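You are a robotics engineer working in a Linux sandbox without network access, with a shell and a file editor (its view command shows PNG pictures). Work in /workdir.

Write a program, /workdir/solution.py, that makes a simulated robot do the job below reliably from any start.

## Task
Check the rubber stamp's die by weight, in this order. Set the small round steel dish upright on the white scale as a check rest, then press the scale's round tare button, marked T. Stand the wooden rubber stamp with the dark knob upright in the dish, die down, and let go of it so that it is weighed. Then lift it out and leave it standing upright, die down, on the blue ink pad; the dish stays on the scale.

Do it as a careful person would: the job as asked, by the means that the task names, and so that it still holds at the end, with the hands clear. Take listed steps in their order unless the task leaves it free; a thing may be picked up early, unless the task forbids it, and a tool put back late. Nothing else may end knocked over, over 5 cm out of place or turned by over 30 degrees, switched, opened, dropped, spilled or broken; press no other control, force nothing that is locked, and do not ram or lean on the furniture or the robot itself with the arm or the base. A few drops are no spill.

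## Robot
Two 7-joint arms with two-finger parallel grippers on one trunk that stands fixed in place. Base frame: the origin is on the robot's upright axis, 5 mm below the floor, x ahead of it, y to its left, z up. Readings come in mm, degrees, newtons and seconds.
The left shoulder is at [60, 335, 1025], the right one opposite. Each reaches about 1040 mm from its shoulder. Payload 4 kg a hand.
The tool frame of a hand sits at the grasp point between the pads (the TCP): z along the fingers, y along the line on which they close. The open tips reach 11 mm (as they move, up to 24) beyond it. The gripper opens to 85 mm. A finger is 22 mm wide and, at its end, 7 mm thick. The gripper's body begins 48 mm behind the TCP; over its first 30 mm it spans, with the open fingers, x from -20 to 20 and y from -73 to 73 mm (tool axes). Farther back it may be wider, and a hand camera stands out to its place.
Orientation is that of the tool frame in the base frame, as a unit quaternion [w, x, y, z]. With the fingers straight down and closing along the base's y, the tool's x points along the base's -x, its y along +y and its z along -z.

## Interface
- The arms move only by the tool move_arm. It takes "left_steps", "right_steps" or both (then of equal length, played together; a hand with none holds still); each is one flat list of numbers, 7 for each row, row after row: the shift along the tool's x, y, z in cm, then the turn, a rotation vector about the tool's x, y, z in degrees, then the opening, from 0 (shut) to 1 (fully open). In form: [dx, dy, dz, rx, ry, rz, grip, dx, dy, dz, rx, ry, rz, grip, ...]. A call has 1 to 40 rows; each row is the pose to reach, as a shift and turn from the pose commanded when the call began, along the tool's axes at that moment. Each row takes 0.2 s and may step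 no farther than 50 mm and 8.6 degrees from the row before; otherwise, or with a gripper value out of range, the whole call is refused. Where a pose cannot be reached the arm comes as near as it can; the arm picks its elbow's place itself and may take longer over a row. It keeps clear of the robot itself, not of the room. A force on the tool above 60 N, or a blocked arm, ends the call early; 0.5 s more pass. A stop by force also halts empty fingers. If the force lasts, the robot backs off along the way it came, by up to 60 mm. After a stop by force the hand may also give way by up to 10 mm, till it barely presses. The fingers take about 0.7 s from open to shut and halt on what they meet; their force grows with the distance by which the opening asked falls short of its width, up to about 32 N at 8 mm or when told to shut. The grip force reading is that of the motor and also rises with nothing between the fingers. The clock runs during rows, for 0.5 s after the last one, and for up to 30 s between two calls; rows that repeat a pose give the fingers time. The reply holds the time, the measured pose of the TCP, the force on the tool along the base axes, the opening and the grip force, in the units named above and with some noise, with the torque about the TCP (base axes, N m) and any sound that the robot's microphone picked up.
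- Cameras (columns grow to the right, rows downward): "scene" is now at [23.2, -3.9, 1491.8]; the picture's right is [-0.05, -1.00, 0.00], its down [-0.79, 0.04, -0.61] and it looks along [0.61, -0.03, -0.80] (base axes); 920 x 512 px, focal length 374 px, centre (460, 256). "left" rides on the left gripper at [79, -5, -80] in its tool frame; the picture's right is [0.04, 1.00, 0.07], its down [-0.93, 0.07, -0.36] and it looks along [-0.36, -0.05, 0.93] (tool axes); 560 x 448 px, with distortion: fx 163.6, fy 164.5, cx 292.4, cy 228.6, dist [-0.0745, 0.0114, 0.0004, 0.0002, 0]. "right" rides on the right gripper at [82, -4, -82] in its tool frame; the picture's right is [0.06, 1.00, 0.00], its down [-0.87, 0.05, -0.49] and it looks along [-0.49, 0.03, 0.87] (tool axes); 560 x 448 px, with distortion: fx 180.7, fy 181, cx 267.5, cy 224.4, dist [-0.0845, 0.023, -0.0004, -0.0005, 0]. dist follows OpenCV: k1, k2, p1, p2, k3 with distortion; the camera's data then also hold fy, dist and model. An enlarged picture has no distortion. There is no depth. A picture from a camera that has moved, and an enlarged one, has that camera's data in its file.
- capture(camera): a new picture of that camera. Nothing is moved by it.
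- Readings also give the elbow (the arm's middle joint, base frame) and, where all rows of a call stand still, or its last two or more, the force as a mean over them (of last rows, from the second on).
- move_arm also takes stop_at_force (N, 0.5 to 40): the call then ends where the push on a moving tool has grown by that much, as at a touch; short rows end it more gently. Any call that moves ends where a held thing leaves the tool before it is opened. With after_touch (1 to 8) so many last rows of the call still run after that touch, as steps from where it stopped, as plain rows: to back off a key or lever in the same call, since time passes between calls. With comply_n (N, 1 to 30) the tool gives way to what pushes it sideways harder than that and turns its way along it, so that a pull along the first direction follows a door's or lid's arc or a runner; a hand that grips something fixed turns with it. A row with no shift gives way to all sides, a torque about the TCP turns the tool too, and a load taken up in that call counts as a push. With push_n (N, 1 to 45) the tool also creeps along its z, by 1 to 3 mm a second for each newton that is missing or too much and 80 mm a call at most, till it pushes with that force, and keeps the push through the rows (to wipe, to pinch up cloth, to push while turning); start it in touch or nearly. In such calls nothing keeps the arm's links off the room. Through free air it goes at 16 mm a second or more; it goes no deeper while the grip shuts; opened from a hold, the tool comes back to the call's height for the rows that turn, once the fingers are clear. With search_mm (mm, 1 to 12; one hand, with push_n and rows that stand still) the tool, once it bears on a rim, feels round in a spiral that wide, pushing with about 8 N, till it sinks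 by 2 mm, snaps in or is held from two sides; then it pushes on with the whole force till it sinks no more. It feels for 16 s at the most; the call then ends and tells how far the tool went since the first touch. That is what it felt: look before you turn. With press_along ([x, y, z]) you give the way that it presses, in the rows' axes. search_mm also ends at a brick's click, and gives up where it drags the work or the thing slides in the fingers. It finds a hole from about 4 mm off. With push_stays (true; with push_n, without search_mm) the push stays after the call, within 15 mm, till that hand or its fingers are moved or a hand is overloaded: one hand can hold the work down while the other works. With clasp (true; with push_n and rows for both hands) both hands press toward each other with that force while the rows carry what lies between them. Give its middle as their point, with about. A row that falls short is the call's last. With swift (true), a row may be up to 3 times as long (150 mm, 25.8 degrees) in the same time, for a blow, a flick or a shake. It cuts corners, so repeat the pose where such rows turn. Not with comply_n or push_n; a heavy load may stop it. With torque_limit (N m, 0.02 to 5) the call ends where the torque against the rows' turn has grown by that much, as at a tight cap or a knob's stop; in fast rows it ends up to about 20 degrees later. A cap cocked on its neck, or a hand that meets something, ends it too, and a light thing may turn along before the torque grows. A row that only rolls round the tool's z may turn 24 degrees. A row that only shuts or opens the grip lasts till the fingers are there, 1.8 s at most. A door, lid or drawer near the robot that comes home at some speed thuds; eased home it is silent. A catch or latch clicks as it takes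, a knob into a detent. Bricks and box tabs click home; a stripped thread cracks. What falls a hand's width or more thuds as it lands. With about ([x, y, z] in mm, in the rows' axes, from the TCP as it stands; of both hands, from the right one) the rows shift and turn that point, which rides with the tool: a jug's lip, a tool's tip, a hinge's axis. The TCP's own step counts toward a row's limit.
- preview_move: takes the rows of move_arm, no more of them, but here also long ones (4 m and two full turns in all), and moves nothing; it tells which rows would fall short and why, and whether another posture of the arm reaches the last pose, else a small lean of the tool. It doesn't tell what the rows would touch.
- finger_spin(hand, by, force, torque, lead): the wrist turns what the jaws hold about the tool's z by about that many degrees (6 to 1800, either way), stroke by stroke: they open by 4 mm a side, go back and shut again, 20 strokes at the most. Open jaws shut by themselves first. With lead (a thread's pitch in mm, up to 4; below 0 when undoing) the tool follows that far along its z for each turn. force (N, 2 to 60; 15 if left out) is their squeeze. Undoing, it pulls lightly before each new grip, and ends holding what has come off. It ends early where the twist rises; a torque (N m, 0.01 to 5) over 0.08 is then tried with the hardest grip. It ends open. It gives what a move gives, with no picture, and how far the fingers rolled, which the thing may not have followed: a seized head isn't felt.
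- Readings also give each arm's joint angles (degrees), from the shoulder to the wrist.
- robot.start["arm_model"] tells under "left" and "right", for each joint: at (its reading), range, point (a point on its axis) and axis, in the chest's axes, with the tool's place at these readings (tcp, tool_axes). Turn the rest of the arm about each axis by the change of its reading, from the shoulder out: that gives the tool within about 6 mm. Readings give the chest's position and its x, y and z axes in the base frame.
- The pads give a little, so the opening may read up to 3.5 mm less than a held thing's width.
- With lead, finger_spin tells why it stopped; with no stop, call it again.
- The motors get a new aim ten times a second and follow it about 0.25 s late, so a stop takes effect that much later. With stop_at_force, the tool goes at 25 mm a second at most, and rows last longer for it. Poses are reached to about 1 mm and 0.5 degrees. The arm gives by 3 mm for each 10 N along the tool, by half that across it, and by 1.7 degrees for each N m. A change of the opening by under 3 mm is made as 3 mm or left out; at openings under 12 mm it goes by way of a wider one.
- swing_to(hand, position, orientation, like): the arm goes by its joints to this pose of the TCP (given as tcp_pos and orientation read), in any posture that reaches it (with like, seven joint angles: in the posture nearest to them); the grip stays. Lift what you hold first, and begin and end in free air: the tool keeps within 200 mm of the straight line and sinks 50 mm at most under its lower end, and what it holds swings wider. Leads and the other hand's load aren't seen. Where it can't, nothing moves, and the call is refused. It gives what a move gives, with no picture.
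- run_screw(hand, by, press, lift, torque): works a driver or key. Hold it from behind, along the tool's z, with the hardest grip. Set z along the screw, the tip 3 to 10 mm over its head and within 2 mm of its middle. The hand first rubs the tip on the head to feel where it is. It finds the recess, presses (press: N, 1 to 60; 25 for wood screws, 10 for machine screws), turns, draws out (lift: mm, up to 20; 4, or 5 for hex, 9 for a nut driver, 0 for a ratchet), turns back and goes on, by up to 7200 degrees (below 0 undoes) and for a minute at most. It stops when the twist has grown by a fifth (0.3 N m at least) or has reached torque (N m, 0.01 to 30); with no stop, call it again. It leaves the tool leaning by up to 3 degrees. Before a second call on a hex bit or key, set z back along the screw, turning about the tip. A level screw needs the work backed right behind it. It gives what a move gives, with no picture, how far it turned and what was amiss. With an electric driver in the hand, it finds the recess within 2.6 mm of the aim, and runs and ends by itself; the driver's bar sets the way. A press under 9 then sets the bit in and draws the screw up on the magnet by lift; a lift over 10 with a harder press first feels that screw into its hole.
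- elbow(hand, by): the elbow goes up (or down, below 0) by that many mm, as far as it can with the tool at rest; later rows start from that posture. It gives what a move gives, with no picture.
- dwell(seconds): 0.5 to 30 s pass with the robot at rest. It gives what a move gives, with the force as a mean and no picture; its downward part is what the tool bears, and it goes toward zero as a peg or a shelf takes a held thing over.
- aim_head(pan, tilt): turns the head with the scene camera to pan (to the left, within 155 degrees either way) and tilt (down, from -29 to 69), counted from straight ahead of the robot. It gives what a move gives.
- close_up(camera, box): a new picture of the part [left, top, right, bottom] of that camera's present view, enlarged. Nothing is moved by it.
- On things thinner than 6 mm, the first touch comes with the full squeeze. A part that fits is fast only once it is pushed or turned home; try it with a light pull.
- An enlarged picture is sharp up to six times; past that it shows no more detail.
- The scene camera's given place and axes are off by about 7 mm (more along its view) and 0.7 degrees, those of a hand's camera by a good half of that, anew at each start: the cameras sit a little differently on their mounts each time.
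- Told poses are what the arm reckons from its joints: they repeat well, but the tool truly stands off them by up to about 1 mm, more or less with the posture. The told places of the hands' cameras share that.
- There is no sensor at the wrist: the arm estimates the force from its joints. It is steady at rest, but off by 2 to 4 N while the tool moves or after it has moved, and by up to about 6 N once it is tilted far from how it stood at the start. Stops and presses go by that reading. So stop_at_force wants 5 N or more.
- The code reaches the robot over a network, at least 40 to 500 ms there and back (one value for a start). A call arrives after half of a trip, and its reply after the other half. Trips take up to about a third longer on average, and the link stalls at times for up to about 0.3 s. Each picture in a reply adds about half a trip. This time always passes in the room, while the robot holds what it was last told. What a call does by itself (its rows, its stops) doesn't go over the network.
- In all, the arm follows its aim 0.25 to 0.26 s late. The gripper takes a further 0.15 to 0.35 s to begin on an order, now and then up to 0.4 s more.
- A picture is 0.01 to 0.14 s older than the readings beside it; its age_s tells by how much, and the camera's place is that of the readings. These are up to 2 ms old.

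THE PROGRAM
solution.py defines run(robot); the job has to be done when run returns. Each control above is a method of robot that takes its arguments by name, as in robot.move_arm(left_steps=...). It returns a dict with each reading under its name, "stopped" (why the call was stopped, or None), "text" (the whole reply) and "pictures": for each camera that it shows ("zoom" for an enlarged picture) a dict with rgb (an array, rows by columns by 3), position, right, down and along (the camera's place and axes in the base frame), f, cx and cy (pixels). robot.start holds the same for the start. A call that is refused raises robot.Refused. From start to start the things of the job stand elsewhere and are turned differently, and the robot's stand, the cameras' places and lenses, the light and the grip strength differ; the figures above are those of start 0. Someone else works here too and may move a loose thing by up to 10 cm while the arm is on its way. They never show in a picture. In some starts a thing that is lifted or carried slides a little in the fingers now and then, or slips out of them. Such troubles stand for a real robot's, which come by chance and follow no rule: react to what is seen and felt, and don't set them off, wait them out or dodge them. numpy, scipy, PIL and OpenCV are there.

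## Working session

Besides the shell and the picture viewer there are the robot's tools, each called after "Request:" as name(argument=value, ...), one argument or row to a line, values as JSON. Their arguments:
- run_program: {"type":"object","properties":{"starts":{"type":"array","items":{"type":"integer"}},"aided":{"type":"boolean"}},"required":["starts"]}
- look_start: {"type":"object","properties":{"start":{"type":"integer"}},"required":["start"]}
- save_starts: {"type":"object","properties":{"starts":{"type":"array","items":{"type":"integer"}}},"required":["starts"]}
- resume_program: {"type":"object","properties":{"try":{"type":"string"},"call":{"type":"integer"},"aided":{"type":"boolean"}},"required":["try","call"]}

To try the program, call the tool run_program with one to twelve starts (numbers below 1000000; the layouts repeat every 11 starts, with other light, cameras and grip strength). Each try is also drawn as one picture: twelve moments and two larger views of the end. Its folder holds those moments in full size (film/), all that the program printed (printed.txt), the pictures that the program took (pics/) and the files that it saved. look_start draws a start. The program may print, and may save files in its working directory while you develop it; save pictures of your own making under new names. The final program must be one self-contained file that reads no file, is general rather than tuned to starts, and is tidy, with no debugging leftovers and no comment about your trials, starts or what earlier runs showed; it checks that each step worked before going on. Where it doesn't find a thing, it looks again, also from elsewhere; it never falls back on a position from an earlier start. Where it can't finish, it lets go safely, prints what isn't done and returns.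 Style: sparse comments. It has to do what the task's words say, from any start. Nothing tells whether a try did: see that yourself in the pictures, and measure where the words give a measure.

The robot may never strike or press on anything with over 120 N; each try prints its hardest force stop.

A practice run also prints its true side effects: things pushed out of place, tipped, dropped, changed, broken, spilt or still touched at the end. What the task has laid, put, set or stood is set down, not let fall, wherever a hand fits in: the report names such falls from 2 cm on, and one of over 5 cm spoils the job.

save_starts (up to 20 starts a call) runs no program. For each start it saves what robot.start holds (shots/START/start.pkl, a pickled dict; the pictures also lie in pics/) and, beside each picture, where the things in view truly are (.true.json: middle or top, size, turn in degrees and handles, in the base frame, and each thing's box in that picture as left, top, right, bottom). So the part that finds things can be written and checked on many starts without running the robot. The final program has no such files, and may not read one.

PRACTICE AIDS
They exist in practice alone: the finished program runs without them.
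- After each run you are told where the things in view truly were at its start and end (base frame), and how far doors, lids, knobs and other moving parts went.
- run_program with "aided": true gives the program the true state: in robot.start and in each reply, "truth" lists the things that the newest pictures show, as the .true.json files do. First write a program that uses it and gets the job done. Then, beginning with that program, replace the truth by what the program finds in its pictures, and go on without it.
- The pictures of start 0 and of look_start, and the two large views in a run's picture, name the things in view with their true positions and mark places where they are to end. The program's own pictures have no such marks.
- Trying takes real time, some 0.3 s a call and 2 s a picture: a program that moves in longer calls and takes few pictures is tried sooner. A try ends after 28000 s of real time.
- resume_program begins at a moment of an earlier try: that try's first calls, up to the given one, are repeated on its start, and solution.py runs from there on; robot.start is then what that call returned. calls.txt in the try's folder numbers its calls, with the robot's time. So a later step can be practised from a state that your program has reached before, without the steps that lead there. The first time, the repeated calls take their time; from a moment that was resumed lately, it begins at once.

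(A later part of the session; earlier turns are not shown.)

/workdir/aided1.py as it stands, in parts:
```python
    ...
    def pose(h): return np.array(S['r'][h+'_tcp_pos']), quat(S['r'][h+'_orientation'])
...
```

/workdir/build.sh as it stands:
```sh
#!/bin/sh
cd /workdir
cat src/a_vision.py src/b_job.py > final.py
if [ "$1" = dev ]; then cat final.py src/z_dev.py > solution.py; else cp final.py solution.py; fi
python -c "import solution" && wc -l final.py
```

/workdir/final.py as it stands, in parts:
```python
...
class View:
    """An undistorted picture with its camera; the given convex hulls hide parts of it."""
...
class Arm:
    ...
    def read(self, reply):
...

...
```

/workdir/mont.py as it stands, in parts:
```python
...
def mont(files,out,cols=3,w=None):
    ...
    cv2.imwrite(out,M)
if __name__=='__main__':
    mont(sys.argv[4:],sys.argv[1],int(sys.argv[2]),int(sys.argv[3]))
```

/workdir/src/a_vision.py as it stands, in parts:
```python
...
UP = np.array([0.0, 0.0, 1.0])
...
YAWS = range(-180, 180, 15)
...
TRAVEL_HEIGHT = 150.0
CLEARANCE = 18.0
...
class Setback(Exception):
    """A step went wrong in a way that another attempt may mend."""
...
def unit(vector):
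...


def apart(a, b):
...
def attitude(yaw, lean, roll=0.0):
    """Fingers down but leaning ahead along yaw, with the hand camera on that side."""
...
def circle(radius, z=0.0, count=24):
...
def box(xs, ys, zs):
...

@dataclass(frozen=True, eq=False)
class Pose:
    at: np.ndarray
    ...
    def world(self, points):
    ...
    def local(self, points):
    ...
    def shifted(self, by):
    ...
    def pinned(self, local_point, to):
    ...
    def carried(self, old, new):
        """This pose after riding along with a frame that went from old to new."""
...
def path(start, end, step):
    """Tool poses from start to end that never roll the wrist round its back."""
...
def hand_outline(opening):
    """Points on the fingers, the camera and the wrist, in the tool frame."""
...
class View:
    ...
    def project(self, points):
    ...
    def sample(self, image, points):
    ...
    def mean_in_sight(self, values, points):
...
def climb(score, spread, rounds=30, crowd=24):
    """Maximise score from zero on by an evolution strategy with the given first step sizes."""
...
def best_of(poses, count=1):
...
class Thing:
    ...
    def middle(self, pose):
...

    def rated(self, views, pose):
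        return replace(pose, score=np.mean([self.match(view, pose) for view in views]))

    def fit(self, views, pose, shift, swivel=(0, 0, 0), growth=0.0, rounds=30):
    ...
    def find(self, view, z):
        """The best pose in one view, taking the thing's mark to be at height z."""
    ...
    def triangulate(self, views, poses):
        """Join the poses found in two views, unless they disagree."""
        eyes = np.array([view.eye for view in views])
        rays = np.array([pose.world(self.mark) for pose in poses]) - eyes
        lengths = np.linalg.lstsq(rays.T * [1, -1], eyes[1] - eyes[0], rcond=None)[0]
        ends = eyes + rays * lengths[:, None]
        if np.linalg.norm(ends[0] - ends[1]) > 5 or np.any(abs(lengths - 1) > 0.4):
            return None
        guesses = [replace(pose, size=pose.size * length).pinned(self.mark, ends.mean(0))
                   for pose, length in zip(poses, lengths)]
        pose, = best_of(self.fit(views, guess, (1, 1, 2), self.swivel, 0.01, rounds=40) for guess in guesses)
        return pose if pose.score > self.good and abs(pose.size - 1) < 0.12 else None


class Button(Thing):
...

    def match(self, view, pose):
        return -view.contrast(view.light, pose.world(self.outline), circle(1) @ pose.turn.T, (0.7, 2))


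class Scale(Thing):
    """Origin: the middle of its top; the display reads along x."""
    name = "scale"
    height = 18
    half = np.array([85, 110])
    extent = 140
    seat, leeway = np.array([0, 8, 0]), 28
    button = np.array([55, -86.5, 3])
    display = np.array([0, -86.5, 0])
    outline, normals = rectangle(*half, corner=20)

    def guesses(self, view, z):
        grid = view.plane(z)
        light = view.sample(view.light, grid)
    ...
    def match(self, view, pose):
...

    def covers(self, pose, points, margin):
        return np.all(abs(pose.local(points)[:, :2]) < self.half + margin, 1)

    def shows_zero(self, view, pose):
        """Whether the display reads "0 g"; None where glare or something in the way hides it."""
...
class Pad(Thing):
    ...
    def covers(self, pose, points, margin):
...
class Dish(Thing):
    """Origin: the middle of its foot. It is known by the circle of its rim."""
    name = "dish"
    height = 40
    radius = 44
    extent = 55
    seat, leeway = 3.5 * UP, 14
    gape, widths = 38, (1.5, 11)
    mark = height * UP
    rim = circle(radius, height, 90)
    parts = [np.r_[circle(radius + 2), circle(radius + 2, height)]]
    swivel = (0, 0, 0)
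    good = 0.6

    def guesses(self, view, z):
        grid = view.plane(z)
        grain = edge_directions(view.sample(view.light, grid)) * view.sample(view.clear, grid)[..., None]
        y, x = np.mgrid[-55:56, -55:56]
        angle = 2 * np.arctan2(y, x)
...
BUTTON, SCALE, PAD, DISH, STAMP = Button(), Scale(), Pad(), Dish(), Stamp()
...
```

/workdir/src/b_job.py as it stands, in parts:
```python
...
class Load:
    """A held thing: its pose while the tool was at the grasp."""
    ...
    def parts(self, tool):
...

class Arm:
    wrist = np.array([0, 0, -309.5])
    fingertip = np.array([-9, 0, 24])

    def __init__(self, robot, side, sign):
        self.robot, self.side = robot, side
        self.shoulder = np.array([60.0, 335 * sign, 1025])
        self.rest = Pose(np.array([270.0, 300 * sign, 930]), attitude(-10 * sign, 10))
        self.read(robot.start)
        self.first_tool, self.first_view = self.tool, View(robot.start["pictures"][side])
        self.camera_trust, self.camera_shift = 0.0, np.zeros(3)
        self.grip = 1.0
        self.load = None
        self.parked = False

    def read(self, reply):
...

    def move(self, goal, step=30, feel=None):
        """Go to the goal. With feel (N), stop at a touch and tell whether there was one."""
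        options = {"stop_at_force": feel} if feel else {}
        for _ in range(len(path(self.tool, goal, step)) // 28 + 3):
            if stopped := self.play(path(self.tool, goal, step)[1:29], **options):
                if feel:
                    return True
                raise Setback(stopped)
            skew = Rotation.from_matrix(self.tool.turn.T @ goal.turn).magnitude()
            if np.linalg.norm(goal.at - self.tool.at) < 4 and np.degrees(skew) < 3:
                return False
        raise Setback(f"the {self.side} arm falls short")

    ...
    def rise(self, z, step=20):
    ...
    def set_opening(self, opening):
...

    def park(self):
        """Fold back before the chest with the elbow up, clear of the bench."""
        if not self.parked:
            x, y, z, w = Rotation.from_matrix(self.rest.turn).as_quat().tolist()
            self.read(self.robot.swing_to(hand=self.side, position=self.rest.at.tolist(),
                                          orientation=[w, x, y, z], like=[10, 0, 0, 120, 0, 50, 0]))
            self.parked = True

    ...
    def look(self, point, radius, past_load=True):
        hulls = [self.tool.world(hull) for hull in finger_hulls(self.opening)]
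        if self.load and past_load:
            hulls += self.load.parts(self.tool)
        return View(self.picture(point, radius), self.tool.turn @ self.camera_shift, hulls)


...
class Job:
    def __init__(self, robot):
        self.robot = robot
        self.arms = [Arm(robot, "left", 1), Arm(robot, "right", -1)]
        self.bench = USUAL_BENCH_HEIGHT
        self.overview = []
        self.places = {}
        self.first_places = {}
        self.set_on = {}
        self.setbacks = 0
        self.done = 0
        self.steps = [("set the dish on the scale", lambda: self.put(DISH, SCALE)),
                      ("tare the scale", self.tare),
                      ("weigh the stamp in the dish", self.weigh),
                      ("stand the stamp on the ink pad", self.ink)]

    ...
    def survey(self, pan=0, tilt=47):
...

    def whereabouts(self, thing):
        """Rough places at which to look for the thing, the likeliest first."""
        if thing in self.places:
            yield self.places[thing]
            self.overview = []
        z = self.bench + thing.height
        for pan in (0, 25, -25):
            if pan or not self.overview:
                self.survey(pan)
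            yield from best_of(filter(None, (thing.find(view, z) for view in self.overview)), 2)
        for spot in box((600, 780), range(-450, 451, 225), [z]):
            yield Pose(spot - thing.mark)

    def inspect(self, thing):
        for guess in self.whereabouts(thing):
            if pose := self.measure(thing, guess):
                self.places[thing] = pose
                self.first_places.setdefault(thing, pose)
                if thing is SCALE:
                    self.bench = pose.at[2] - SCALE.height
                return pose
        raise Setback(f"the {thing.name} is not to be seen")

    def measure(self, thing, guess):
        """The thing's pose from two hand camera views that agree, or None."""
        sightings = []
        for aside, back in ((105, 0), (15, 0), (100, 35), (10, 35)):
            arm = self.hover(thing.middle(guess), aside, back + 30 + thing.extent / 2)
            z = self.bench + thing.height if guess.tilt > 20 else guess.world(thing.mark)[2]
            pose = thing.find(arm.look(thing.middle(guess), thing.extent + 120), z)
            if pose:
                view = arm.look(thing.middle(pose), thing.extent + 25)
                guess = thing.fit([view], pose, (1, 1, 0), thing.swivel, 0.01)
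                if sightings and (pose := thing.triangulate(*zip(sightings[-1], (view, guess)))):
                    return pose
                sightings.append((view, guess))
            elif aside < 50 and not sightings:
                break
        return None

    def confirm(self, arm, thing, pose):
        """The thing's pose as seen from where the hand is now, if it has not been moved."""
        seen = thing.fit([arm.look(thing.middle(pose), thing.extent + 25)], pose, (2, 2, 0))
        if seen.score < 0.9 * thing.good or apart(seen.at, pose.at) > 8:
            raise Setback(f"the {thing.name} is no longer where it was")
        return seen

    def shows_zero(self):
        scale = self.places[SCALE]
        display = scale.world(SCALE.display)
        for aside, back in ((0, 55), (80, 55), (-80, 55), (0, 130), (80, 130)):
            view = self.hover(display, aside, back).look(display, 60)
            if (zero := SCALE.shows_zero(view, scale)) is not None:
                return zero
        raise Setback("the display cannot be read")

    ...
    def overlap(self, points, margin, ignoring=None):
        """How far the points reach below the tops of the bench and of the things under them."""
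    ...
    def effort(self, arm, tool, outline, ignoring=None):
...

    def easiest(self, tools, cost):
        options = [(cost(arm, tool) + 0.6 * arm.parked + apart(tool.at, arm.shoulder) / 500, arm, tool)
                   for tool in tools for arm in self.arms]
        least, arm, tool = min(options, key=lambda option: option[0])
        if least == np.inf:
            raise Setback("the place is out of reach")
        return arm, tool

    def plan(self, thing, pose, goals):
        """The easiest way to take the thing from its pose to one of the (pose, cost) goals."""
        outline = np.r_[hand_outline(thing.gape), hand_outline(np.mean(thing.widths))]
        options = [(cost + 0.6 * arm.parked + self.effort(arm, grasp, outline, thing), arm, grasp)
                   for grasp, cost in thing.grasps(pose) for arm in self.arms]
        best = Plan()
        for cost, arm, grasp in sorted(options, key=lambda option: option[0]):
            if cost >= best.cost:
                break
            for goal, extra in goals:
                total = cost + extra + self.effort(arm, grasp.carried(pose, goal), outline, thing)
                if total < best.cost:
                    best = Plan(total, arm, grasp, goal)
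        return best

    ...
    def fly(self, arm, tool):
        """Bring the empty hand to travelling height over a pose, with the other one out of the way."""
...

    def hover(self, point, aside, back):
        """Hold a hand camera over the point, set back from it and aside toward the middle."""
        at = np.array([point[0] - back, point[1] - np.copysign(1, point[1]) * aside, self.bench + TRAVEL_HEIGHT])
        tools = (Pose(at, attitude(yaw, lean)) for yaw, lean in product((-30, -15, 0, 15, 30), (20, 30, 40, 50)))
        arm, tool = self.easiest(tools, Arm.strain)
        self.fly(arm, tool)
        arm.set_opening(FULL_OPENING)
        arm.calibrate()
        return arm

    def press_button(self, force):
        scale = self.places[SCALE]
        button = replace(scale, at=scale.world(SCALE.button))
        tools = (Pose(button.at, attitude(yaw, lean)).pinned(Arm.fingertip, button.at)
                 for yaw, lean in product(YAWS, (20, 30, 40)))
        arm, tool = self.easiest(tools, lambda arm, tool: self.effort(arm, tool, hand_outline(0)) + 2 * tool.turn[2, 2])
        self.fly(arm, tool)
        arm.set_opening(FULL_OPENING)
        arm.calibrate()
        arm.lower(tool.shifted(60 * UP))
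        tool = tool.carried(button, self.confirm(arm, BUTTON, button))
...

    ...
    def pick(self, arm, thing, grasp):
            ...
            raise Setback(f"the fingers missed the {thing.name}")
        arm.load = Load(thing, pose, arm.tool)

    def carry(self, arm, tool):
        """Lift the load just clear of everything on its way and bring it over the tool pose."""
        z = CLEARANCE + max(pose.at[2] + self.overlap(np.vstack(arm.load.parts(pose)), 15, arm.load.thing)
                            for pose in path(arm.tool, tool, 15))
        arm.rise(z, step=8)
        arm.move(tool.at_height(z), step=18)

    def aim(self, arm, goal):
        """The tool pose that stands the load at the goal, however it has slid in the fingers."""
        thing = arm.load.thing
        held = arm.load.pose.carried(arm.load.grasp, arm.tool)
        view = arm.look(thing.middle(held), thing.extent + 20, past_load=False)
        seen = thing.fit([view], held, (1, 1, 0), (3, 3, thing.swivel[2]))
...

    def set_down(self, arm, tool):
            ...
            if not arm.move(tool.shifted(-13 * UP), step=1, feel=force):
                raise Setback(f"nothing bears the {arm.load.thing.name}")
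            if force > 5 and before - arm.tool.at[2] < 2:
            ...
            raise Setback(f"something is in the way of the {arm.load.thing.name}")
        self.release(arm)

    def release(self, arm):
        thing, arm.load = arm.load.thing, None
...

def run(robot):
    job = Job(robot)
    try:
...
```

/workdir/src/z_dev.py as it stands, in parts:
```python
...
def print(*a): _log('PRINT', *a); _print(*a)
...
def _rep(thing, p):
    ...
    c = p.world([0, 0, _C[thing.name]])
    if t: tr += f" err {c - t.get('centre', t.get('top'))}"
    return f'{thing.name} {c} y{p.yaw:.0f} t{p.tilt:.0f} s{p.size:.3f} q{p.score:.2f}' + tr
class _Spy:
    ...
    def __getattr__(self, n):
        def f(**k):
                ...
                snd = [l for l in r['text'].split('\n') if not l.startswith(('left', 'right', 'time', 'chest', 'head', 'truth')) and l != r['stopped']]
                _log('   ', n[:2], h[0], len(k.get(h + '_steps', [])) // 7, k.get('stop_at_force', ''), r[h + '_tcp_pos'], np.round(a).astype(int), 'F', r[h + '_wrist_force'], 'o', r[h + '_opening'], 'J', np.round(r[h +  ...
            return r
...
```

```bash
cd /workdir && sed -e 's/ F \[[^]]*\]//' -e 's/| true \(.*\) err/err/' runs/007_start2/log.txt | tr -s ' ' | cut -c1-150 | sed -n 1,175p
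```

```text
 0.0 inspect scale
 0.0 survey 0
 7.9 sw l 0 [270.1, 300.2, 930.1] [-10 10 0] o 85.3 J [-10 -11 -13 141 -6 40 10] E [ -23 322 1437] 
 15.6 sw r 0 [269.9, -300.0, 929.9] [10 10 0] o 85.3 J [ -9 -11 -13 141 -5 40 9] E [ -22 -323 1437] 
 16.8 find #3 z768 scale [685.5 -60.4 759. ] y-92 t0 s0.996 q0.83 err [ -6.5 -11.4 9. ]
 16.8 find #4 z768 scale [685.6 -60.4 759. ] y-92 t0 s0.996 q0.83 err [ -6.4 -11.4 9. ]
 16.8 find #5 z768 scale NONE | true [692.0, -49.0, 750.0] y-90.0 t0
 22.2 mo l 14 [586.0, 44.1, 900.4] [-30 30 0] o 85.3 J [ 16 32 -17 102 27 18 -22] E [ 276 273 1381] 
 22.2 cal left 0.74 [-2.4 0.5 6.4]
 22.2 find #7 z768 scale [692.2 -47.6 759.2] y-90 t0 s0.975 q0.77 err [0.2 1.4 9.2]
 22.2 fit #8 scale [692.1 -47.6 759.3] y-90 t0 s0.972 q0.87 err [0.1 1.4 9.3]
 24.7 mo l 3 [593.1, -31.8, 899.8] [-30 30 0] o 85.3 J [ 27 37 -12 93 27 23 -28] E [ 285 220 1363] 
 24.7 find #9 z768 scale [691.9 -49.8 759.3] y-90 t0 s0.972 q0.77 err [-0.1 -0.8 9.3]
 24.7 fit #10 scale [691.5 -50.1 759.3] y-90 t0 s0.968 q0.87 err [-0.5 -1.1 9.3]
 24.7 TRI [8, 10] scale [694.2 -50. 751.4] y-90 t0 s1.001 q0.86 err [ 2.2 -1. 1.4]
 24.7 inspect dish
 24.7 find #3 z782 dish [ 780.5 -302.5 762.4] y0 t0 s1.000 q0.89 err [ -8.5 -13.5 0.4]
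 24.7 find #4 z782 dish [ 780.7 -302.5 762.5] y0 t0 s0.997 q0.91 err [ -8.3 -13.5 0.5]
 24.7 find #5 z782 dish NONE | true [789.0, -289.0, 762.0] y119.0 t0
 31.6 mo l 8 [722.3, -197.8, 892.9] [-30 40 0] o 85.3 J [ 37 59 -9 52 27 32 -28] E [ 349 115 1242] 
 31.6 find #11 z782 dish [ 791.1 -290. 761.9] y0 t0 s1.024 q0.84 err [ 2.1 -1. -0.1]
 31.6 fit #12 dish [ 791.4 -289.8 762.1] y0 t0 s1.014 q0.84 err [ 2.4 -0.8 0.1]
 37.3 sw l 0 [269.6, 300.1, 930.4] [-10 10 0] o 85.3 J [ -6 -11 -11 141 -5 40 9] E [ -23 326 1437] 
 41.1 mo r 16 [734.3, -274.1, 894.0] [ 0 30 0] o 85.3 J [ 4 40 -2 86 10 25 -14] E [ 330 -314 1347] 
 41.1 cal right 0.87 [ 5.6 -4. 0.2]
 41.1 find #14 z782 dish [ 788.7 -289.3 762.2] y0 t0 s1.011 q0.77 err [-0.3 -0.3 0.2]
 41.1 fit #15 dish [ 789. -289.3 762.3] y0 t0 s1.005 q0.73 err [-0. -0.3 0.3]
 41.1 TRI [12, 15] dish [ 789.2 -288.7 766.7] y0 t0 s0.987 q0.70 err [0.2 0.3 4.7]
 41.1 PLAN 0.0 ('right', array([ 784.2, -332.1, 788.2]), array([ 0., 30., 0.]), array([20., 30., 0.]))
 41.1 pick dish
 43.9 mo r 3 [784.3, -332.2, 892.7] [ 0 30 0] o 85.3 J [-4 46 -7 76 9 29 -6] E [ 358 -358 1320] 
 45.3 mo r 1 [784.2, -332.5, 893.1] [ 0 30 0] o 38.0 J [-4 45 -6 76 10 29 -7] E [ 358 -355 1321] 
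 48.5 mo r 12 9 [784.8, -331.8, 832.6] [ 0 30 0] o 38.0 J [-3 50 -6 78 10 22 -7] E [ 382 -354 1294] 
 48.5 confirm dish
 48.5 fit #16 dish [ 789.6 -290.4 766.7] y0 t0 s0.987 q0.76 err [ 0.6 -1.4 4.7]
 51.4 mo r 9 9 [783.5, -333.9, 788.7] [ 0 30 0] o 38.0 J [-3 54 -4 79 10 17 -8] E [ 400 -353 1271] 
 52.8 mo r 1 [784.2, -333.9, 788.7] [ 0 30 0] o 0.0 J [-3 54 -4 79 10 17 -8] E [ 400 -353 1271] 
 54.2 mo r 1 [784.2, -333.9, 788.7] [ 0 30 0] o 38.0 J [-3 54 -4 79 10 17 -8] E [ 400 -353 1271] 
 54.2 PRINT Setback: the fingers missed the dish
 54.2 withdraw
 56.0 mo r 6 [783.5, -334.4, 892.9] [ 0 30 0] o 38.0 J [-4 46 -7 75 9 30 -6] E [ 359 -357 1320] 
 59.8 sw r 0 [270.1, -299.9, 929.7] [10 10 0] o 38.0 J [ -7 -11 -11 141 -5 40 10] E [ -22 -325 1437] 
 59.8 inspect scale
 63.5 mo l 14 [594.9, 55.0, 891.7] [-30 30 0] o 85.3 J [ 16 33 -14 102 23 16 -17] E [ 282 271 1378] 
 63.5 find #17 z760 scale [694.8 -50. 751.3] y-90 t0 s1.006 q0.79 err [ 2.8 -1. 1.3]
 63.5 fit #18 scale [694.7 -50. 751.4] y-90 t0 s1.003 q0.88 err [ 2.7 -1. 1.4]
 66.0 mo l 4 [594.9, -35.2, 892.9] [-30 30 0] o 85.3 J [ 29 38 -11 93 25 22 -26] E [ 287 212 1359] 
 66.0 find #19 z760 scale [694.3 -49.8 751.4] y-90 t0 s1.002 q0.78 err [ 2.3 -0.8 1.4]
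 66.0 fit #20 scale [694.1 -49.9 751.4] y-90 t0 s0.999 q0.87 err [ 2.1 -0.9 1.4]
 66.0 TRI [18, 20] scale [694.2 -49.9 752. ] y-90 t0 s0.999 q0.87 err [ 2.2 -0.9 2. ]
 66.0 inspect dish
 70.2 mo l 7 [732.7, -181.9, 895.0] [-30 40 0] o 85.3 J [ 36 58 -8 54 25 30 -25] E [ 352 124 1247] 
 70.2 find #21 z786 dish [ 734. -344.3 766.6] y0 t0 s0.995 q0.83 err [4. 1.7 4.6]
 70.2 fit #22 dish [ 733.7 -344.9 766.6] y0 t0 s0.993 q0.85 err [3.7 1.1 4.6]
 76.7 sw l 0 [270.1, 300.5, 929.9] [-10 10 0] o 85.3 J [ -6 -11 -10 141 -5 40 10] E [ -24 327 1437] 
 80.3 mo r 14 [676.4, -331.0, 893.8] [ 0 30 0] o 38.0 J [-1 34 -2 99 5 17 -4] E [ 292 -341 1376] 
 81.9 mo r 1 [676.0, -331.3, 893.9] [ 0 30 0] o 85.3 J [ -1 33 -2 100 5 17 -4] E [ 291 -341 1376] 
 81.9 find #23 z786 dish [ 730.3 -346.6 766.5] y0 t0 s0.998 q0.76 err [ 0.3 -0.6 4.5]
 81.9 fit #24 dish [ 730.4 -346.5 766.7] y0 t0 s0.988 q0.72 err [ 0.4 -0.5 4.7]
 81.9 TRI [22, 24] dish [ 732.2 -347.4 762.5] y0 t0 s1.007 q0.63 err [ 2.2 -1.4 0.5]
 81.9 PLAN 0.0 ('right', array([ 727.2, -303.2, 784.3]), array([ 0., 30., 0.]), array([30., 30., 0.]))
 81.9 pick dish
 84.3 mo r 2 [727.4, -303.0, 893.4] [ 0 30 0] o 85.3 J [ 2 39 -1 88 4 23 -6] E [ 324 -325 1352] 
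 85.8 mo r 1 [727.0, -302.9, 893.6] [ 0 30 0] o 38.0 J [ 2 39 -1 89 4 23 -6] E [ 323 -325 1353] 
 89.0 mo r 13 9 [727.7, -304.1, 828.4] [ 0 30 0] o 38.0 J [ 3 45 1 91 5 14 -7] E [ 356 -318 1324] 
 89.0 confirm dish
 89.0 fit #25 dish [ 730.7 -346.7 762.5] y0 t0 s1.007 q0.79 err [ 0.7 -0.7 0.5]
 91.8 mo r 9 9 [726.0, -302.1, 784.6] [ 0 30 0] o 38.0 J [ 4 49 2 93 4 8 -8] E [ 378 -313 1300] 
 93.2 mo r 1 [726.0, -302.1, 785.0] [ 0 30 0] o 6.5 J [ 4 49 2 93 4 8 -8] E [ 378 -312 1300] 
 93.2 carry
 94.9 mo r 5 [726.0, -302.1, 821.9] [ 0 30 0] o 6.5 J [ 4 45 1 92 4 13 -7] E [ 359 -316 1321] 
 98.9 mo r 17 [675.4, -14.6, 821.4] [30 30 0] o 6.5 J [22 48 -6 86 9 16 -3] E [ 351 -216 1307] 
 98.9 confirm scale
 98.9 fit #26 scale [691.2 -48.9 752. ] y-90 t0 s0.999 q0.69 err [-0.8 0.1 2. ]
 98.9 aim
 98.9 fit #27 dish [700.9 -46. 798.7] y30 t3 s1.007 q0.90 err [ 0.9 -0. 1.7]
 98.9 set_down
 100.8 mo r 2 [673.5, -15.8, 822.3] [32 29 -3] o 6.5 J [27 48 -2 86 10 18 -5] E [ 340 -196 1309] 
 101.8 mo r 2 7 [673.0, -16.2, 815.2] [32 29 -3] o 6.5 J [27 48 -2 86 10 17 -5] E [ 343 -194 1305] 
 106.2 mo r 27 5 [673.5, -16.1, 802.7] [32 29 -3] o 6.5 J [27 49 -1 87 10 14 -5] E [ 347 -190 1299] row 19 (right hand): the force on the tool changed
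 108.4 mo r 14 7 [674.0, -16.5, 802.8] [31 29 -3] o 6.5 J [27 50 -1 86 9 15 -6] E [ 348 -191 1298] row 8 (right hand): the force on the tool changed b
 109.7 mo r 1 [673.5, -16.8, 801.8] [31 29 -4] o 38.0 J [27 50 -1 86 9 15 -6] E [ 347 -188 1298] 
 109.7 inspect dish
 111.3 mo r 5 [673.6, -18.1, 893.4] [31 29 -4] o 38.0 J [26 42 -3 82 9 27 -4] E [ 313 -213 1340] 
 113.6 mo r 8 [675.6, -241.7, 892.4] [15 30 0] o 38.0 J [ -2 35 -11 98 3 18 7] E [ 300 -343 1370] 
 115.2 mo r 1 [675.8, -242.0, 893.0] [15 30 0] o 85.3 J [ -1 35 -10 98 3 18 6] E [ 299 -341 1371] 
 115.2 find #28 z783 dish [ 886.9 -556.8 764.4] y0 t0 s0.912 q0.74 err [ 188.9 -506.8 -15.6]
 115.2 fit #29 dish [ 888.3 -563.9 762.9] y0 t0 s0.990 q0.44 err [ 190.3 -513.9 -17.1]
 119.3 mo r 12 [832.2, -548.1, 893.5] [-15 30 0] o 85.3 J [-16 56 0 52 -1 42 2] E [ 394 -432 1260] 
 119.3 find #30 z783 dish [ 951.8 -612.9 765.6] y0 t0 s0.855 q0.73 err [ 253.8 -562.9 -14.4]
 119.3 fit #31 dish [ 952. -613. 765.4] y0 t0 s0.866 q0.63 err [ 254. -563. -14.6]
 119.3 TRI [29, 31] dish NONE | true [698.0, -50.0, 780.0] y147.0 t0
 121.3 mo r 2 [859.1, -513.7, 893.4] [-15 40 0] o 85.3 J [-11 54 3 63 0 23 -3] E [ 393 -400 1272] 
 121.3 find #32 z783 dish [ 947.8 -627.4 765.6] y0 t0 s0.853 q0.76 err [ 249.8 -577.4 -14.4]
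 121.3 fit #33 dish [ 947.9 -627.4 765.5] y0 t0 s0.861 q0.66 err [ 249.9 -577.4 -14.5]
 121.3 TRI [31, 33] dish NONE | true [698.0, -50.0, 780.0] y147.0 t0
 124.0 mo r 4 [856.4, -616.7, 892.5] [-15 40 0] o 85.3 J [-24 58 -5 54 -1 28 8] E [ 386 -478 1246] 
 124.0 find #34 z783 dish NONE | true [698.0, -50.0, 780.0] y147.0 t0
 124.0 survey 0
 129.2 sw r 0 [270.2, -300.3, 930.0] [10 10 0] o 85.3 J [ -8 -11 -12 141 -5 40 10] E [ -23 -324 1437] 
 130.4 find #36 z783 dish [715.5 -64.9 762.2] y0 t0 s1.040 q0.94 err [ 17.5 -14.9 -17.8]
 130.4 find #37 z783 dish [715.6 -64.9 762.2] y0 t0 s1.041 q0.94 err [ 17.6 -14.9 -17.8]
 130.4 find #38 z783 dish NONE | true [698.0, -50.0, 780.0] y147.0 t0
 137.9 mo l 16 [658.5, 40.5, 894.0] [-30 30 0] o 85.3 J [ 15 40 -16 89 19 23 -10] E [ 321 267 1349] 
 137.9 find #39 z783 dish [700.1 -45.9 765.5] y0 t0 s0.874 q0.83 err [ 2.1 4.1 -14.5]
 137.9 fit #40 dish [699.9 -46. 765.9] y0 t0 s0.857 q0.80 err [ 1.9 4. -14.1]
 140.5 mo l 3 [641.9, -31.4, 892.0] [-30 30 0] o 85.3 J [ 26 42 -11 84 20 26 -18] E [ 312 213 1341] 
 140.5 find #41 z783 dish [702. -51.1 761.2] y0 t0 s1.090 q0.88 err [ 4. -1.1 -18.8]
 140.5 fit #42 dish [703. -50.8 761. ] y0 t0 s1.100 q0.86 err [ 5. -0.8 -19. ]
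 140.5 TRI [40, 42] dish [700.9 -51.1 779.3] y0 t0 s1.016 q0.82 err [ 2.9 -1.1 -0.7]
 140.5 inspect scale
 143.5 mo l 4 [594.2, 55.2, 894.1] [-30 30 0] o 85.3 J [ 17 33 -13 102 20 16 -14] E [ 278 269 1380] 
 143.5 find #43 z761 scale [694.8 -49.9 752. ] y-90 t0 s1.004 q0.78 err [ 2.8 -0.9 2. ]
 143.5 fit #44 scale [694.7 -49.8 752. ] y-90 t0 s1.001 q0.88 err [ 2.7 -0.8 2. ]
 145.6 mo l 3 [595.8, -33.7, 892.4] [-30 30 0] o 85.3 J [ 30 37 -9 93 22 22 -24] E [ 284 208 1360] 
 145.6 find #45 z761 scale [693.7 -50.2 752. ] y-90 t0 s0.999 q0.77 err [ 1.7 -1.2 2. ]
 145.6 fit #46 scale [693.7 -50. 752. ] y-90 t0 s0.997 q0.87 err [ 1.7 -1. 2. ]
 145.6 TRI [44, 46] scale [694.2 -49.9 752. ] y-90 t0 s0.999 q0.86 err [ 2.2 -0.9 2. ]
 145.6 inspect dish
 148.5 mo l 4 [643.3, 52.6, 893.1] [-30 30 0] o 85.3 J [ 13 38 -17 93 20 21 -11] E [ 313 278 1357] 
 148.5 find #47 z800 dish [701. -50.3 779.3] y0 t0 s1.018 q0.82 err [ 3. -0.3 -0.7]
 148.5 fit #48 dish [701.2 -51.1 779.3] y0 t0 s1.018 q0.85 err [ 3.2 -1.1 -0.7]
 151.1 mo l 3 [643.0, -35.6, 892.6] [-30 30 0] o 85.3 J [ 26 42 -11 84 21 26 -19] E [ 314 213 1339] 
 151.1 find #49 z800 dish [699.4 -51.2 779.5] y0 t0 s1.008 q0.88 err [ 1.4 -1.2 -0.5]
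 151.1 fit #50 dish [700.2 -50.8 779.4] y0 t0 s1.014 q0.84 err [ 2.2 -0.8 -0.6]
 151.1 TRI [48, 50] dish [700.6 -50.8 779.8] y0 t0 s1.013 q0.83 err [ 2.6 -0.8 -0.2]
 151.1 press_button 10
 154.2 mo l 5 [607.9, -105.2, 892.9] [-45 20 0] o 85.3 J [ 27 49 -21 66 19 48 -4] E [ 343 190 1303] 
 156.7 mo l 9 9 [608.3, -105.1, 848.5] [-45 20 0] o 85.3 J [ 27 52 -20 70 20 42 -5] E [ 355 184 1287] 
 156.7 confirm tare button
 156.7 fit #51 tare button [ 606.9 -105.4 762. ] y-90 t0 s0.999 q0.96 err [ 1.9 -2.4 1. ]
 159.0 mo l 1 [608.3, -105.3, 849.5] [-45 20 0] o 0.0 J [ 27 52 -20 70 20 42 -5] E [ 355 184 1287] 
 161.7 mo l 10 9 [607.2, -105.6, 799.5] [-45 20 0] o 0.0 J [ 28 55 -18 72 21 36 -6] E [ 367 172 1266] 
 166.3 mo l 27 10 [607.4, -105.8, 788.6] [-45 20 0] o 0.0 J [ 29 56 -18 72 21 35 -6] E [ 369 167 1260] row 20 (left hand): the force on the tool chang
 167.8 mo l 4 [607.5, -105.0, 848.9] [-45 20 0] o 0.0 J [ 28 52 -20 69 19 42 -4] E [ 355 182 1286] 
 167.8 shows_zero
 169.0 mo l 3 [607.7, -105.4, 892.9] [-45 20 0] o 0.0 J [ 27 49 -21 66 18 48 -3] E [ 344 190 1302] 
 170.8 mo l 5 [551.7, -49.9, 893.2] [-30 30 0] o 0.0 J [ 38 34 -3 98 23 19 -30] E [ 250 189 1373] 
 172.7 mo l 1 [551.9, -50.2, 893.7] [-30 30 0] o 85.3 J [ 38 34 -3 98 23 19 -30] E [ 250 189 1373] 
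 172.7 ZERO #52 False
 172.7 press_button 18
 174.5 mo l 5 [609.0, -105.3, 892.0] [-45 19 0] o 85.3 J [ 27 49 -21 65 18 48 -3] E [ 345 189 1300] 
 177.0 mo l 9 9 [608.1, -104.6, 848.9] [-45 21 0] o 85.3 J [ 28 51 -19 70 19 41 -5] E [ 352 182 1289] 
 177.0 confirm tare button
 177.0 fit #53 tare button [ 607.1 -105.4 762. ] y-90 t0 s0.999 q0.96 err [ 2.1 -2.4 1. ]
 179.1 mo l 1 [608.2, -105.0, 849.7] [-45 21 0] o 0.0 J [ 28 51 -19 70 19 41 -5] E [ 352 182 1289] 
 181.9 mo l 11 9 [606.5, -106.2, 799.0] [-45 20 0] o 0.0 J [ 29 55 -18 71 20 36 -6] E [ 365 168 1265] 
 188.0 mo l 27 18 [607.8, -105.9, 788.6] [-45 20 0] o 0.0 J [ 29 56 -17 72 20 35 -6] E [ 369 168 1260] row 27 (left hand): the force on the tool chang
 189.5 mo l 4 [606.4, -105.6, 847.8] [-45 20 0] o 0.0 J [ 28 52 -19 70 18 41 -4] E [ 353 181 1288] 
 189.5 shows_zero
 190.7 mo l 3 [606.8, -105.4, 892.4] [-45 20 0] o 0.0 J [ 28 49 -20 67 17 47 -3] E [ 341 189 1304] 
 192.4 mo l 5 [552.9, -49.6, 892.8] [-30 30 0] o 0.0 J [ 38 34 -4 98 21 19 -28] E [ 252 190 1372] 
 194.2 mo l 1 [552.3, -50.2, 893.7] [-30 30 0] o 85.3 J [ 38 34 -4 98 21 19 -28] E [ 251 190 1373] 
 194.2 ZERO #54 True
 194.2 inspect ink pad
 194.2 find #36 z757 ink pad NONE | true [749.0, 600.0, 755.0] y84.0 tNone
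 194.2 find #37 z757 ink pad NONE | true [749.0, 600.0, 755.0] y84.0 tNone
 194.2 find #38 z757 ink pad [770.6 593.7 757. ] y82 t0 s1.007 q0.76 err [21.6 -6.3 2. ]
 199.1 mo l 19 [708.4, 489.6, 891.3] [15 30 0] o 85.3 J [-18 39 -7 88 14 23 -12] E [ 312 418 1350] 
 199.1 find #55 z757 ink pad [751.2 600.6 757. ] y84 t0 s1.013 q0.75 err [2.2 0.6 2. ]
 199.1 fit #56 ink pad [750.4 599.9 757. ] y84 t0 s0.988 q0.77 err [ 1.4 -0.1 2. ]
 201.9 mo l 4 [688.9, 583.3, 893.8] [15 30 0] o 85.3 J [-33 41 -14 85 12 25 0] E [ 290 483 1342] 
 201.9 find #57 z757 ink pad [751.4 601.4 757. ] y84 t0 s1.014 q0.78 err [2.4 1.4 2. ]
 201.9 fit #58 ink pad [751.2 600.2 757. ] y84 t0 s1.000 q0.86 err [2.2 0.2 2. ]
 201.9 TRI [56, 58] ink pad [751. 600.1 756.4] y84 t0 s0.999 q0.80 err [2. 0.1 1.4]
 201.9 inspect scale
 207.8 mo l 18 [591.0, 57.3, 890.5] [-30 30 0] o 85.3 J [ 17 33 -13 103 21 15 -15] E [ 278 269 1379] 
 208.6 mo l 1 [593.8, 54.7, 893.2] [-30 30 0] o 85.3 J [ 17 33 -14 102 21 16 -15] E [ 279 269 1379] 
 208.6 find #59 z761 scale [694.6 -49.9 751.9] y-90 t0 s1.005 q0.78 err [ 2.6 -0.9 1.9]
 208.6 fit #60 scale [694.5 -49.8 752. ] y-90 t0 s1.001 q0.88 err [ 2.5 -0.8 2. ]
 210.9 mo l 3 [594.3, -35.0, 892.7] [-30 30 0] o 85.3 J [ 30 37 -8 92 21 22 -23] E [ 283 207 1360] 
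 210.9 find #61 z761 scale [694. -49.8 752. ] y-90 t0 s1.000 q0.77 err [ 2. -0.8 2. ]
 210.9 fit #62 scale [693.6 -49.8 752. ] y-90 t0 s0.997 q0.86 err [ 1.6 -0.8 2. ]
 210.9 TRI [60, 62] scale [693.9 -49.7 752.5] y-90 t0 s0.997 q0.86 err [ 1.9 -0.7 2.5]
 210.9 inspect dish
```

```bash
cd /workdir && cat > vw.py <<'EOF'
import sys,pickle,re,cv2,numpy as np
from mont import mont
import final as F
def load(run):
    D=pickle.load(open(run+'/views.pkl','rb'))
    return D
def view(d): return F.View({**d['pic'],'rgb':cv2.imdecode(d['pic']['rgb'],1)},d['shift'],d['hulls'])
if __name__=='__main__':
    cols,w=int(sys.argv[1]),int(sys.argv[2]); ims=[]
    for a in sys.argv[3:]:
        run,sel=a.split(':'); D=load('runs/'+run)
        idx=[int(i) for i in sel.split(',')] if sel[0].isdigit() or sel[0]=='-' else [i for i,d in enumerate(D) if re.fullmatch(sel,d['tag'])]
        for i in idx:
            im=view(D[i]).rgb[:,:,::-1]; im=cv2.resize(im,(w,im.shape[0]*w//im.shape[1]),interpolation=cv2.INTER_AREA)
            cv2.putText(im,f"{run.split('start')[-1]} #{i} {D[i]['tag']}",(3,12),0,.42,(0,255,255),1); ims.append(im)
    mont(ims,'v/a.png',cols)
EOF
python vw.py 4 360 007_start2:12,15,22,24,28,31,40,42,48,50,16,26
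```

```text
(no output)
```

View /workdir/v/a.png

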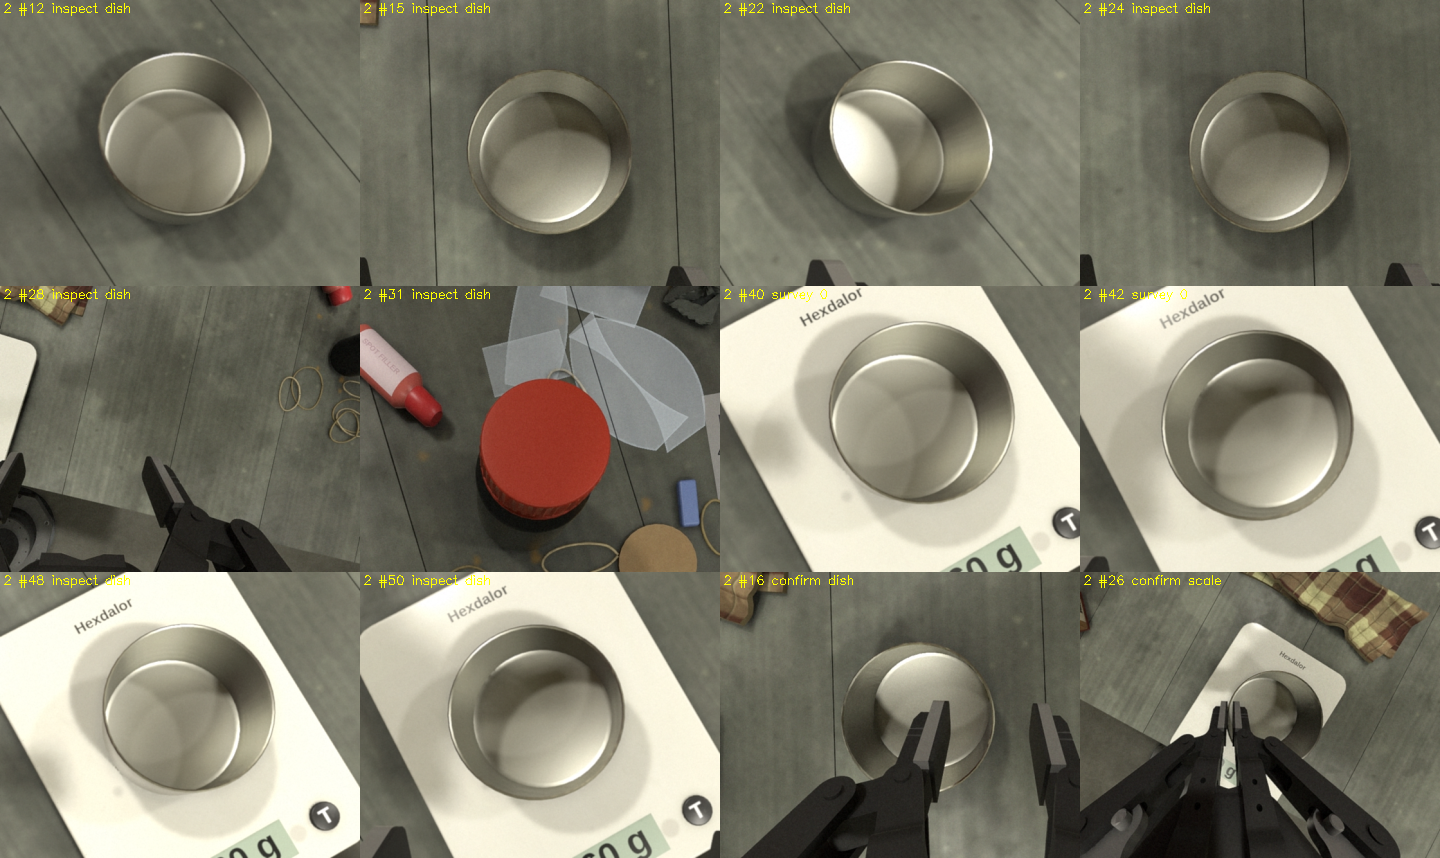

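```bash
cd /workdir && python - <<'EOF'
p='src/a_vision.py'; s=open(p).read()
def rep(a,b):
    global s
    assert s.count(a)==1,(a,s.count(a)); s=s.replace(a,b)
a=s.index("    def match(self, view, pose):\n        rim = pose.world(self.rim)"); b=s.index("    def covers(self, pose, points, margin):\n        return np.linalg.norm")
s=s[:a]+'''    def match(self, view, pose):
        eye = pose.local(view.eye)
        outside = self.outward @ eye > self.radius
        mouth = self.floor + (eye - self.floor) * self.height / eye[2]
        inside = np.linalg.norm(mouth[:, :2], axis=1) < self.radius - 2
        lower = np.r_[self.floor[inside], self.foot[outside]]
        return 0.65 * self.on_edge(view, pose, self.rim) + 0.35 * self.on_edge(view, pose, lower)

    def on_edge(self, view, pose, points):
        """How well edges in the view run round the dish's axis at the given points."""
        outward = unit(points * [1, 1, 0])
        band = pose.world(points + np.reshape((0, -1, 1), (-1, 1, 1)) * outward)
        dx, dy = unit(view.project(pose.world(points + np.cross(UP, outward))) - view.project(band[0])).T
        grain = view.sample(view.grain, band).mean(0)
        return view.mean_in_sight(grain[:, 0] * (dy * dy - dx * dx) - grain[:, 1] * 2 * dx * dy, band[0])

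'''+s[b:]
rep("    rim = circle(radius, height, 90)\n","    outward, rim, floor, foot = circle(1, 0, 90), circle(radius, height, 90), circle(41, 4, 90), circle(45, 1, 90)\n")
rep("It is known by the circle of its rim.","It is known by the circles of its rim and its bottom.")
open(p,'w').write(s)
EOF
./build.sh dev; cat > t12.py <<'EOF'
from vw import *
from final import *
import glob
np.set_printoptions(precision=2,suppress=True,linewidth=200)
A=[];B=[]
rs=np.arange(38,46.1,.5); zs=(0,2,4,6)
for run in glob.glob('runs/007*'):
    for i,d in enumerate(load(run)):
        if d['tag']=='inspect dish' and d['pic']['f']>500:
            v=view(d); t=d['truth']['steel thinner dish']; p=Pose(np.array(t['centre'])-20*UP)
            sc,c=climb(lambda c:DISH.on_edge(v,p.shifted(c),DISH.rim),np.array([1,1,1.]),20); p=p.shifted(c)
            if sc<.7: continue
            eye=p.local(v.eye); mouth=DISH.floor+(eye-DISH.floor)*40/eye[2]; ins=np.linalg.norm(mouth[:,:2],axis=1)<42; out=DISH.outward@eye>70
            A.append([[DISH.on_edge(v,p,circle(r,z,90)[ins]) for r in rs] for z in zs])
            if out.sum()>10: B.append([[DISH.on_edge(v,p,circle(r,z,90)[out]) for r in rs] for z in zs])
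print(len(A),len(B),rs);print(np.mean(A,0));print(np.mean(B,0))
EOF
python t12.py
```

```text
986 final.py
44 22 [38.  38.5 39.  39.5 40.  40.5 41.  41.5 42.  42.5 43.  43.5 44.  44.5 45.  45.5 46. ]
[[0.17 0.26 0.36 0.46 0.56 0.63 0.68 0.71 0.7  0.67 0.6  0.52 0.43 0.34 0.26 0.21 0.17]
 [0.26 0.35 0.46 0.56 0.64 0.7  0.74 0.74 0.71 0.63 0.52 0.41 0.29 0.21 0.15 0.12 0.12]
 [0.35 0.45 0.56 0.65 0.72 0.76 0.77 0.72 0.63 0.51 0.38 0.25 0.16 0.11 0.09 0.09 0.1 ]
 [0.46 0.57 0.66 0.72 0.76 0.77 0.71 0.61 0.48 0.34 0.22 0.12 0.08 0.06 0.06 0.08 0.1 ]]
[[0.3  0.26 0.26 0.27 0.31 0.36 0.42 0.45 0.45 0.45 0.43 0.38 0.33 0.29 0.27 0.25 0.23]
 [0.34 0.29 0.26 0.25 0.26 0.31 0.37 0.42 0.44 0.45 0.45 0.42 0.37 0.32 0.29 0.27 0.25]
 [0.42 0.34 0.28 0.25 0.24 0.26 0.32 0.37 0.42 0.43 0.44 0.43 0.4  0.36 0.31 0.29 0.27]
 [0.5  0.41 0.33 0.27 0.24 0.24 0.26 0.32 0.38 0.42 0.43 0.43 0.42 0.38 0.34 0.31 0.29]]
```

```bash
cd /workdir && cat > ed.py <<'EOF'
class Ed:
    def __init__(s,p): s.p=p; s.s=open(p).read()
    def rep(s,a,b):
        assert s.s.count(a)==1,(a,s.s.count(a)); s.s=s.s.replace(a,b); s.save()
    def cut(s,a,b,new):
        assert s.s.count(a)==1,(a,s.s.count(a)); i=s.s.index(a); j=s.s.index(b,i+1); s.s=s.s[:i]+new+s.s[j:]; s.save()
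    def save(s): open(s.p,'w').write(s.s)
A=Ed('/workdir/src/a_vision.py'); B=Ed('/workdir/src/b_job.py'); Z=Ed('/workdir/src/z_dev.py')
EOF
python - <<'EOF'
from ed import *
A.rep("circle(45, 1, 90)","circle(42.5, 1, 90)")
A.rep('''    def rated(self''','''    def hulls(self, pose):
        return [pose.world(part) for part in self.parts]

    def rated(self''')
A.rep("abs(pose.size - 1) < 0.12","abs(pose.size - 1) < 0.11")
B.cut("@dataclass\nclass Load","class Arm:","")
B.rep('''    def __init__(self, robot, side, sign):
        self.robot, self.side = robot, side''','''    def __init__(self, robot, side, places):
        self.robot, self.side, self.places = robot, side, places
        sign = 1 if side == "left" else -1''')
B.rep("        self.load = None\n        self.parked","        self.held = self.taken_at = None\n        self.parked")
B.cut("        self.parked = False\n        reply =","    def move(",'''        before, thing, self.parked = self.tool, self.held, False
        reply = self.robot.move_arm(**{f"{self.side}_steps": np.ravel(rows).tolist()}, **options)
        self.read(reply)
        if thing:
            self.places[thing] = self.places[thing].carried(before, self.tool)
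            if self.opening < thing.widths[0] / 2 or "left the tool" in str(reply["stopped"]):
                self.held = None
                raise Setback(f"the {thing.name} slipped out of the fingers")
        return reply["stopped"]

''')
B.rep('''    def park(self):
''','''    def release(self):
        thing, self.held = self.held, None
        self.set_opening(thing.gape)

    def park(self):
''')
B.rep('''        if self.load and past_load:
            hulls += self.load.parts(self.tool)''','''        if self.held and past_load:
            hulls += self.held.hulls(self.places[self.held])''')
B.rep('''        self.arms = [Arm(robot, "left", 1), Arm(robot, "right", -1)]
''','')
B.rep('''        self.first_places = {}
''','''        self.first_places = {}
        self.arms = [Arm(robot, side, self.places) for side in ("left", "right")]
''')
B.cut("    def whereabouts","    def confirm(",'''    def whereabouts(self, thing):
        """Rough spots at which to look for the thing, the likeliest first."""
        z = self.bench + thing.height
        if thing in self.places:
            yield np.append(thing.middle(self.places[thing])[:2], z)
            self.overview = []
        for pan in (0, 25, -25):
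            if pan or not self.overview:
                self.survey(pan)
            for pose in best_of(filter(None, (thing.find(view, z) for view in self.overview)), 2):
                yield thing.middle(pose)
        yield from box((600, 780), range(-400, 401, 200), [z])

    def inspect(self, thing):
        for spot in self.whereabouts(thing):
            pose = self.measure(thing, spot)
            if pose and thing is SCALE:
                self.bench = pose.at[2] - SCALE.height
            if pose and -10 < pose.at[2] - self.bench < 60:
                self.places[thing] = pose
                self.first_places.setdefault(thing, pose)
                return
        raise Setback(f"the {thing.name} is not to be seen")

    def measure(self, thing, spot):
        """The thing's pose from two hand camera views that agree, or None if it is not near the spot."""
        arm, earlier = self.arm_for(spot), None
        for aside, back in ((105, 30), (15, 30), (100, 65), (10, 65)):
            self.hover(arm, spot, aside, back + thing.extent / 2)
            pose = thing.find(arm.look(spot, thing.extent + 120), self.bench + thing.height + 8)
            if pose and apart(thing.middle(pose), spot) < 200:
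                spot = thing.middle(pose)
                view = arm.look(spot, thing.extent + 25)
                sighting = view, thing.fit([view], pose, (1, 1, 0), thing.swivel, 0.01)
                if earlier and (pose := thing.triangulate(*zip(earlier, sighting))):
                    return pose
                earlier = sighting
            elif aside < 50 and not earlier:
                break
        return None

''')
B.rep('''            view = self.hover(display, aside, back).look(display, 60)
            if (zero := SCALE.shows_zero(view, scale)) is not None:''','''            self.hover(arm, display, aside, back)
            if (zero := SCALE.shows_zero(arm.look(display, 60), scale)) is not None:''')
B.rep('''        display = scale.world(SCALE.display)
''','''        display = scale.world(SCALE.display)
        arm = self.arm_for(display)
''')
B.cut("    def easiest(","    def plan(",'''    def arm_for(self, point):
        return min(self.arms, key=lambda arm: apart(point, arm.shoulder) + 110 * arm.parked)

    def easiest(self, arm, tools, opening):
        outline = hand_outline(opening)
        tool = min(tools, key=lambda tool: self.effort(arm, tool, outline))
        if self.effort(arm, tool, outline) == np.inf:
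            raise Setback(f"a place is out of the {arm.side} arm's reach")
        return tool

''')
B.cut("    def hover(","        self.fly(arm, tool)",'''    def hover(self, arm, point, aside, back):
        """Hold the hand camera over the point, set back from it and aside toward the middle."""
        at = np.array([point[0] - back, point[1] - np.copysign(1, point[1]) * aside, self.bench + TRAVEL_HEIGHT])
        at[:2] += unit((arm.shoulder - at)[:2]) * max(apart(at, arm.shoulder) - 880, 0)
        tool = self.easiest(arm, [Pose(at, attitude(*angles)) for angles in product(YAWS, (10, 20, 30, 40))], 0)
''')
B.cut("        tools = (Pose(button.at","        self.fly(arm, tool)",'''        arm = self.arm_for(button.at)
        tool = self.easiest(arm, [Pose(button.at, attitude(*angles)).pinned(arm.fingertip, button.at)
                                  for angles in product(YAWS, (20, 42))], 0)
''')
B.rep("        arm.load = Load(thing, pose, arm.tool)\n","        self.places[thing], arm.held, arm.taken_at = pose, thing, arm.tool\n")
B.cut("        z = CLEARANCE + max(","        arm.rise(z, step=8)",'''        load = arm.tool.local(np.vstack(arm.held.hulls(self.places[arm.held])))
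        z = CLEARANCE + max(pose.at[2] + self.overlap(pose.world(load), 15, arm.held)
                            for pose in path(arm.tool, tool, 15))
''')
B.rep('''        thing = arm.load.thing
        held = arm.load.pose.carried(arm.load.grasp, arm.tool)
''','''        thing, held = arm.held, self.places[arm.held]
''')
B.s=B.s.replace("arm.load.thing.name","arm.held.name")
B.cut("        self.release(arm)\n\n    def release(self, arm)","def run(robot)",'''        arm.release()

    def put_back(self, arm):
        if arm.held:
            self.carry(arm, arm.taken_at)
            arm.move(arm.taken_at.shifted(-5 * UP), step=2, feel=7)
            arm.release()


''')
Z.rep("""r[h + '_tcp_pos'], np.round(a).astype(int), 'F', r[h + '_wrist_force'], 'o',""","""np.array(r[h + '_tcp_pos']), np.round(a).astype(int), 'o',""")
Z.rep("""    if t: tr += f" err""","""    if t: tr = f" | y{t.get('yaw')} t{t.get('tilt')} err""")
Z.rep("(r['stopped'] or '')[11:75]","(r['stopped'] or '')[11:90].replace('the force on the tool changed by as much as was asked', 'TOUCH')")
EOF
./build.sh dev
```

```text
984 final.py
```

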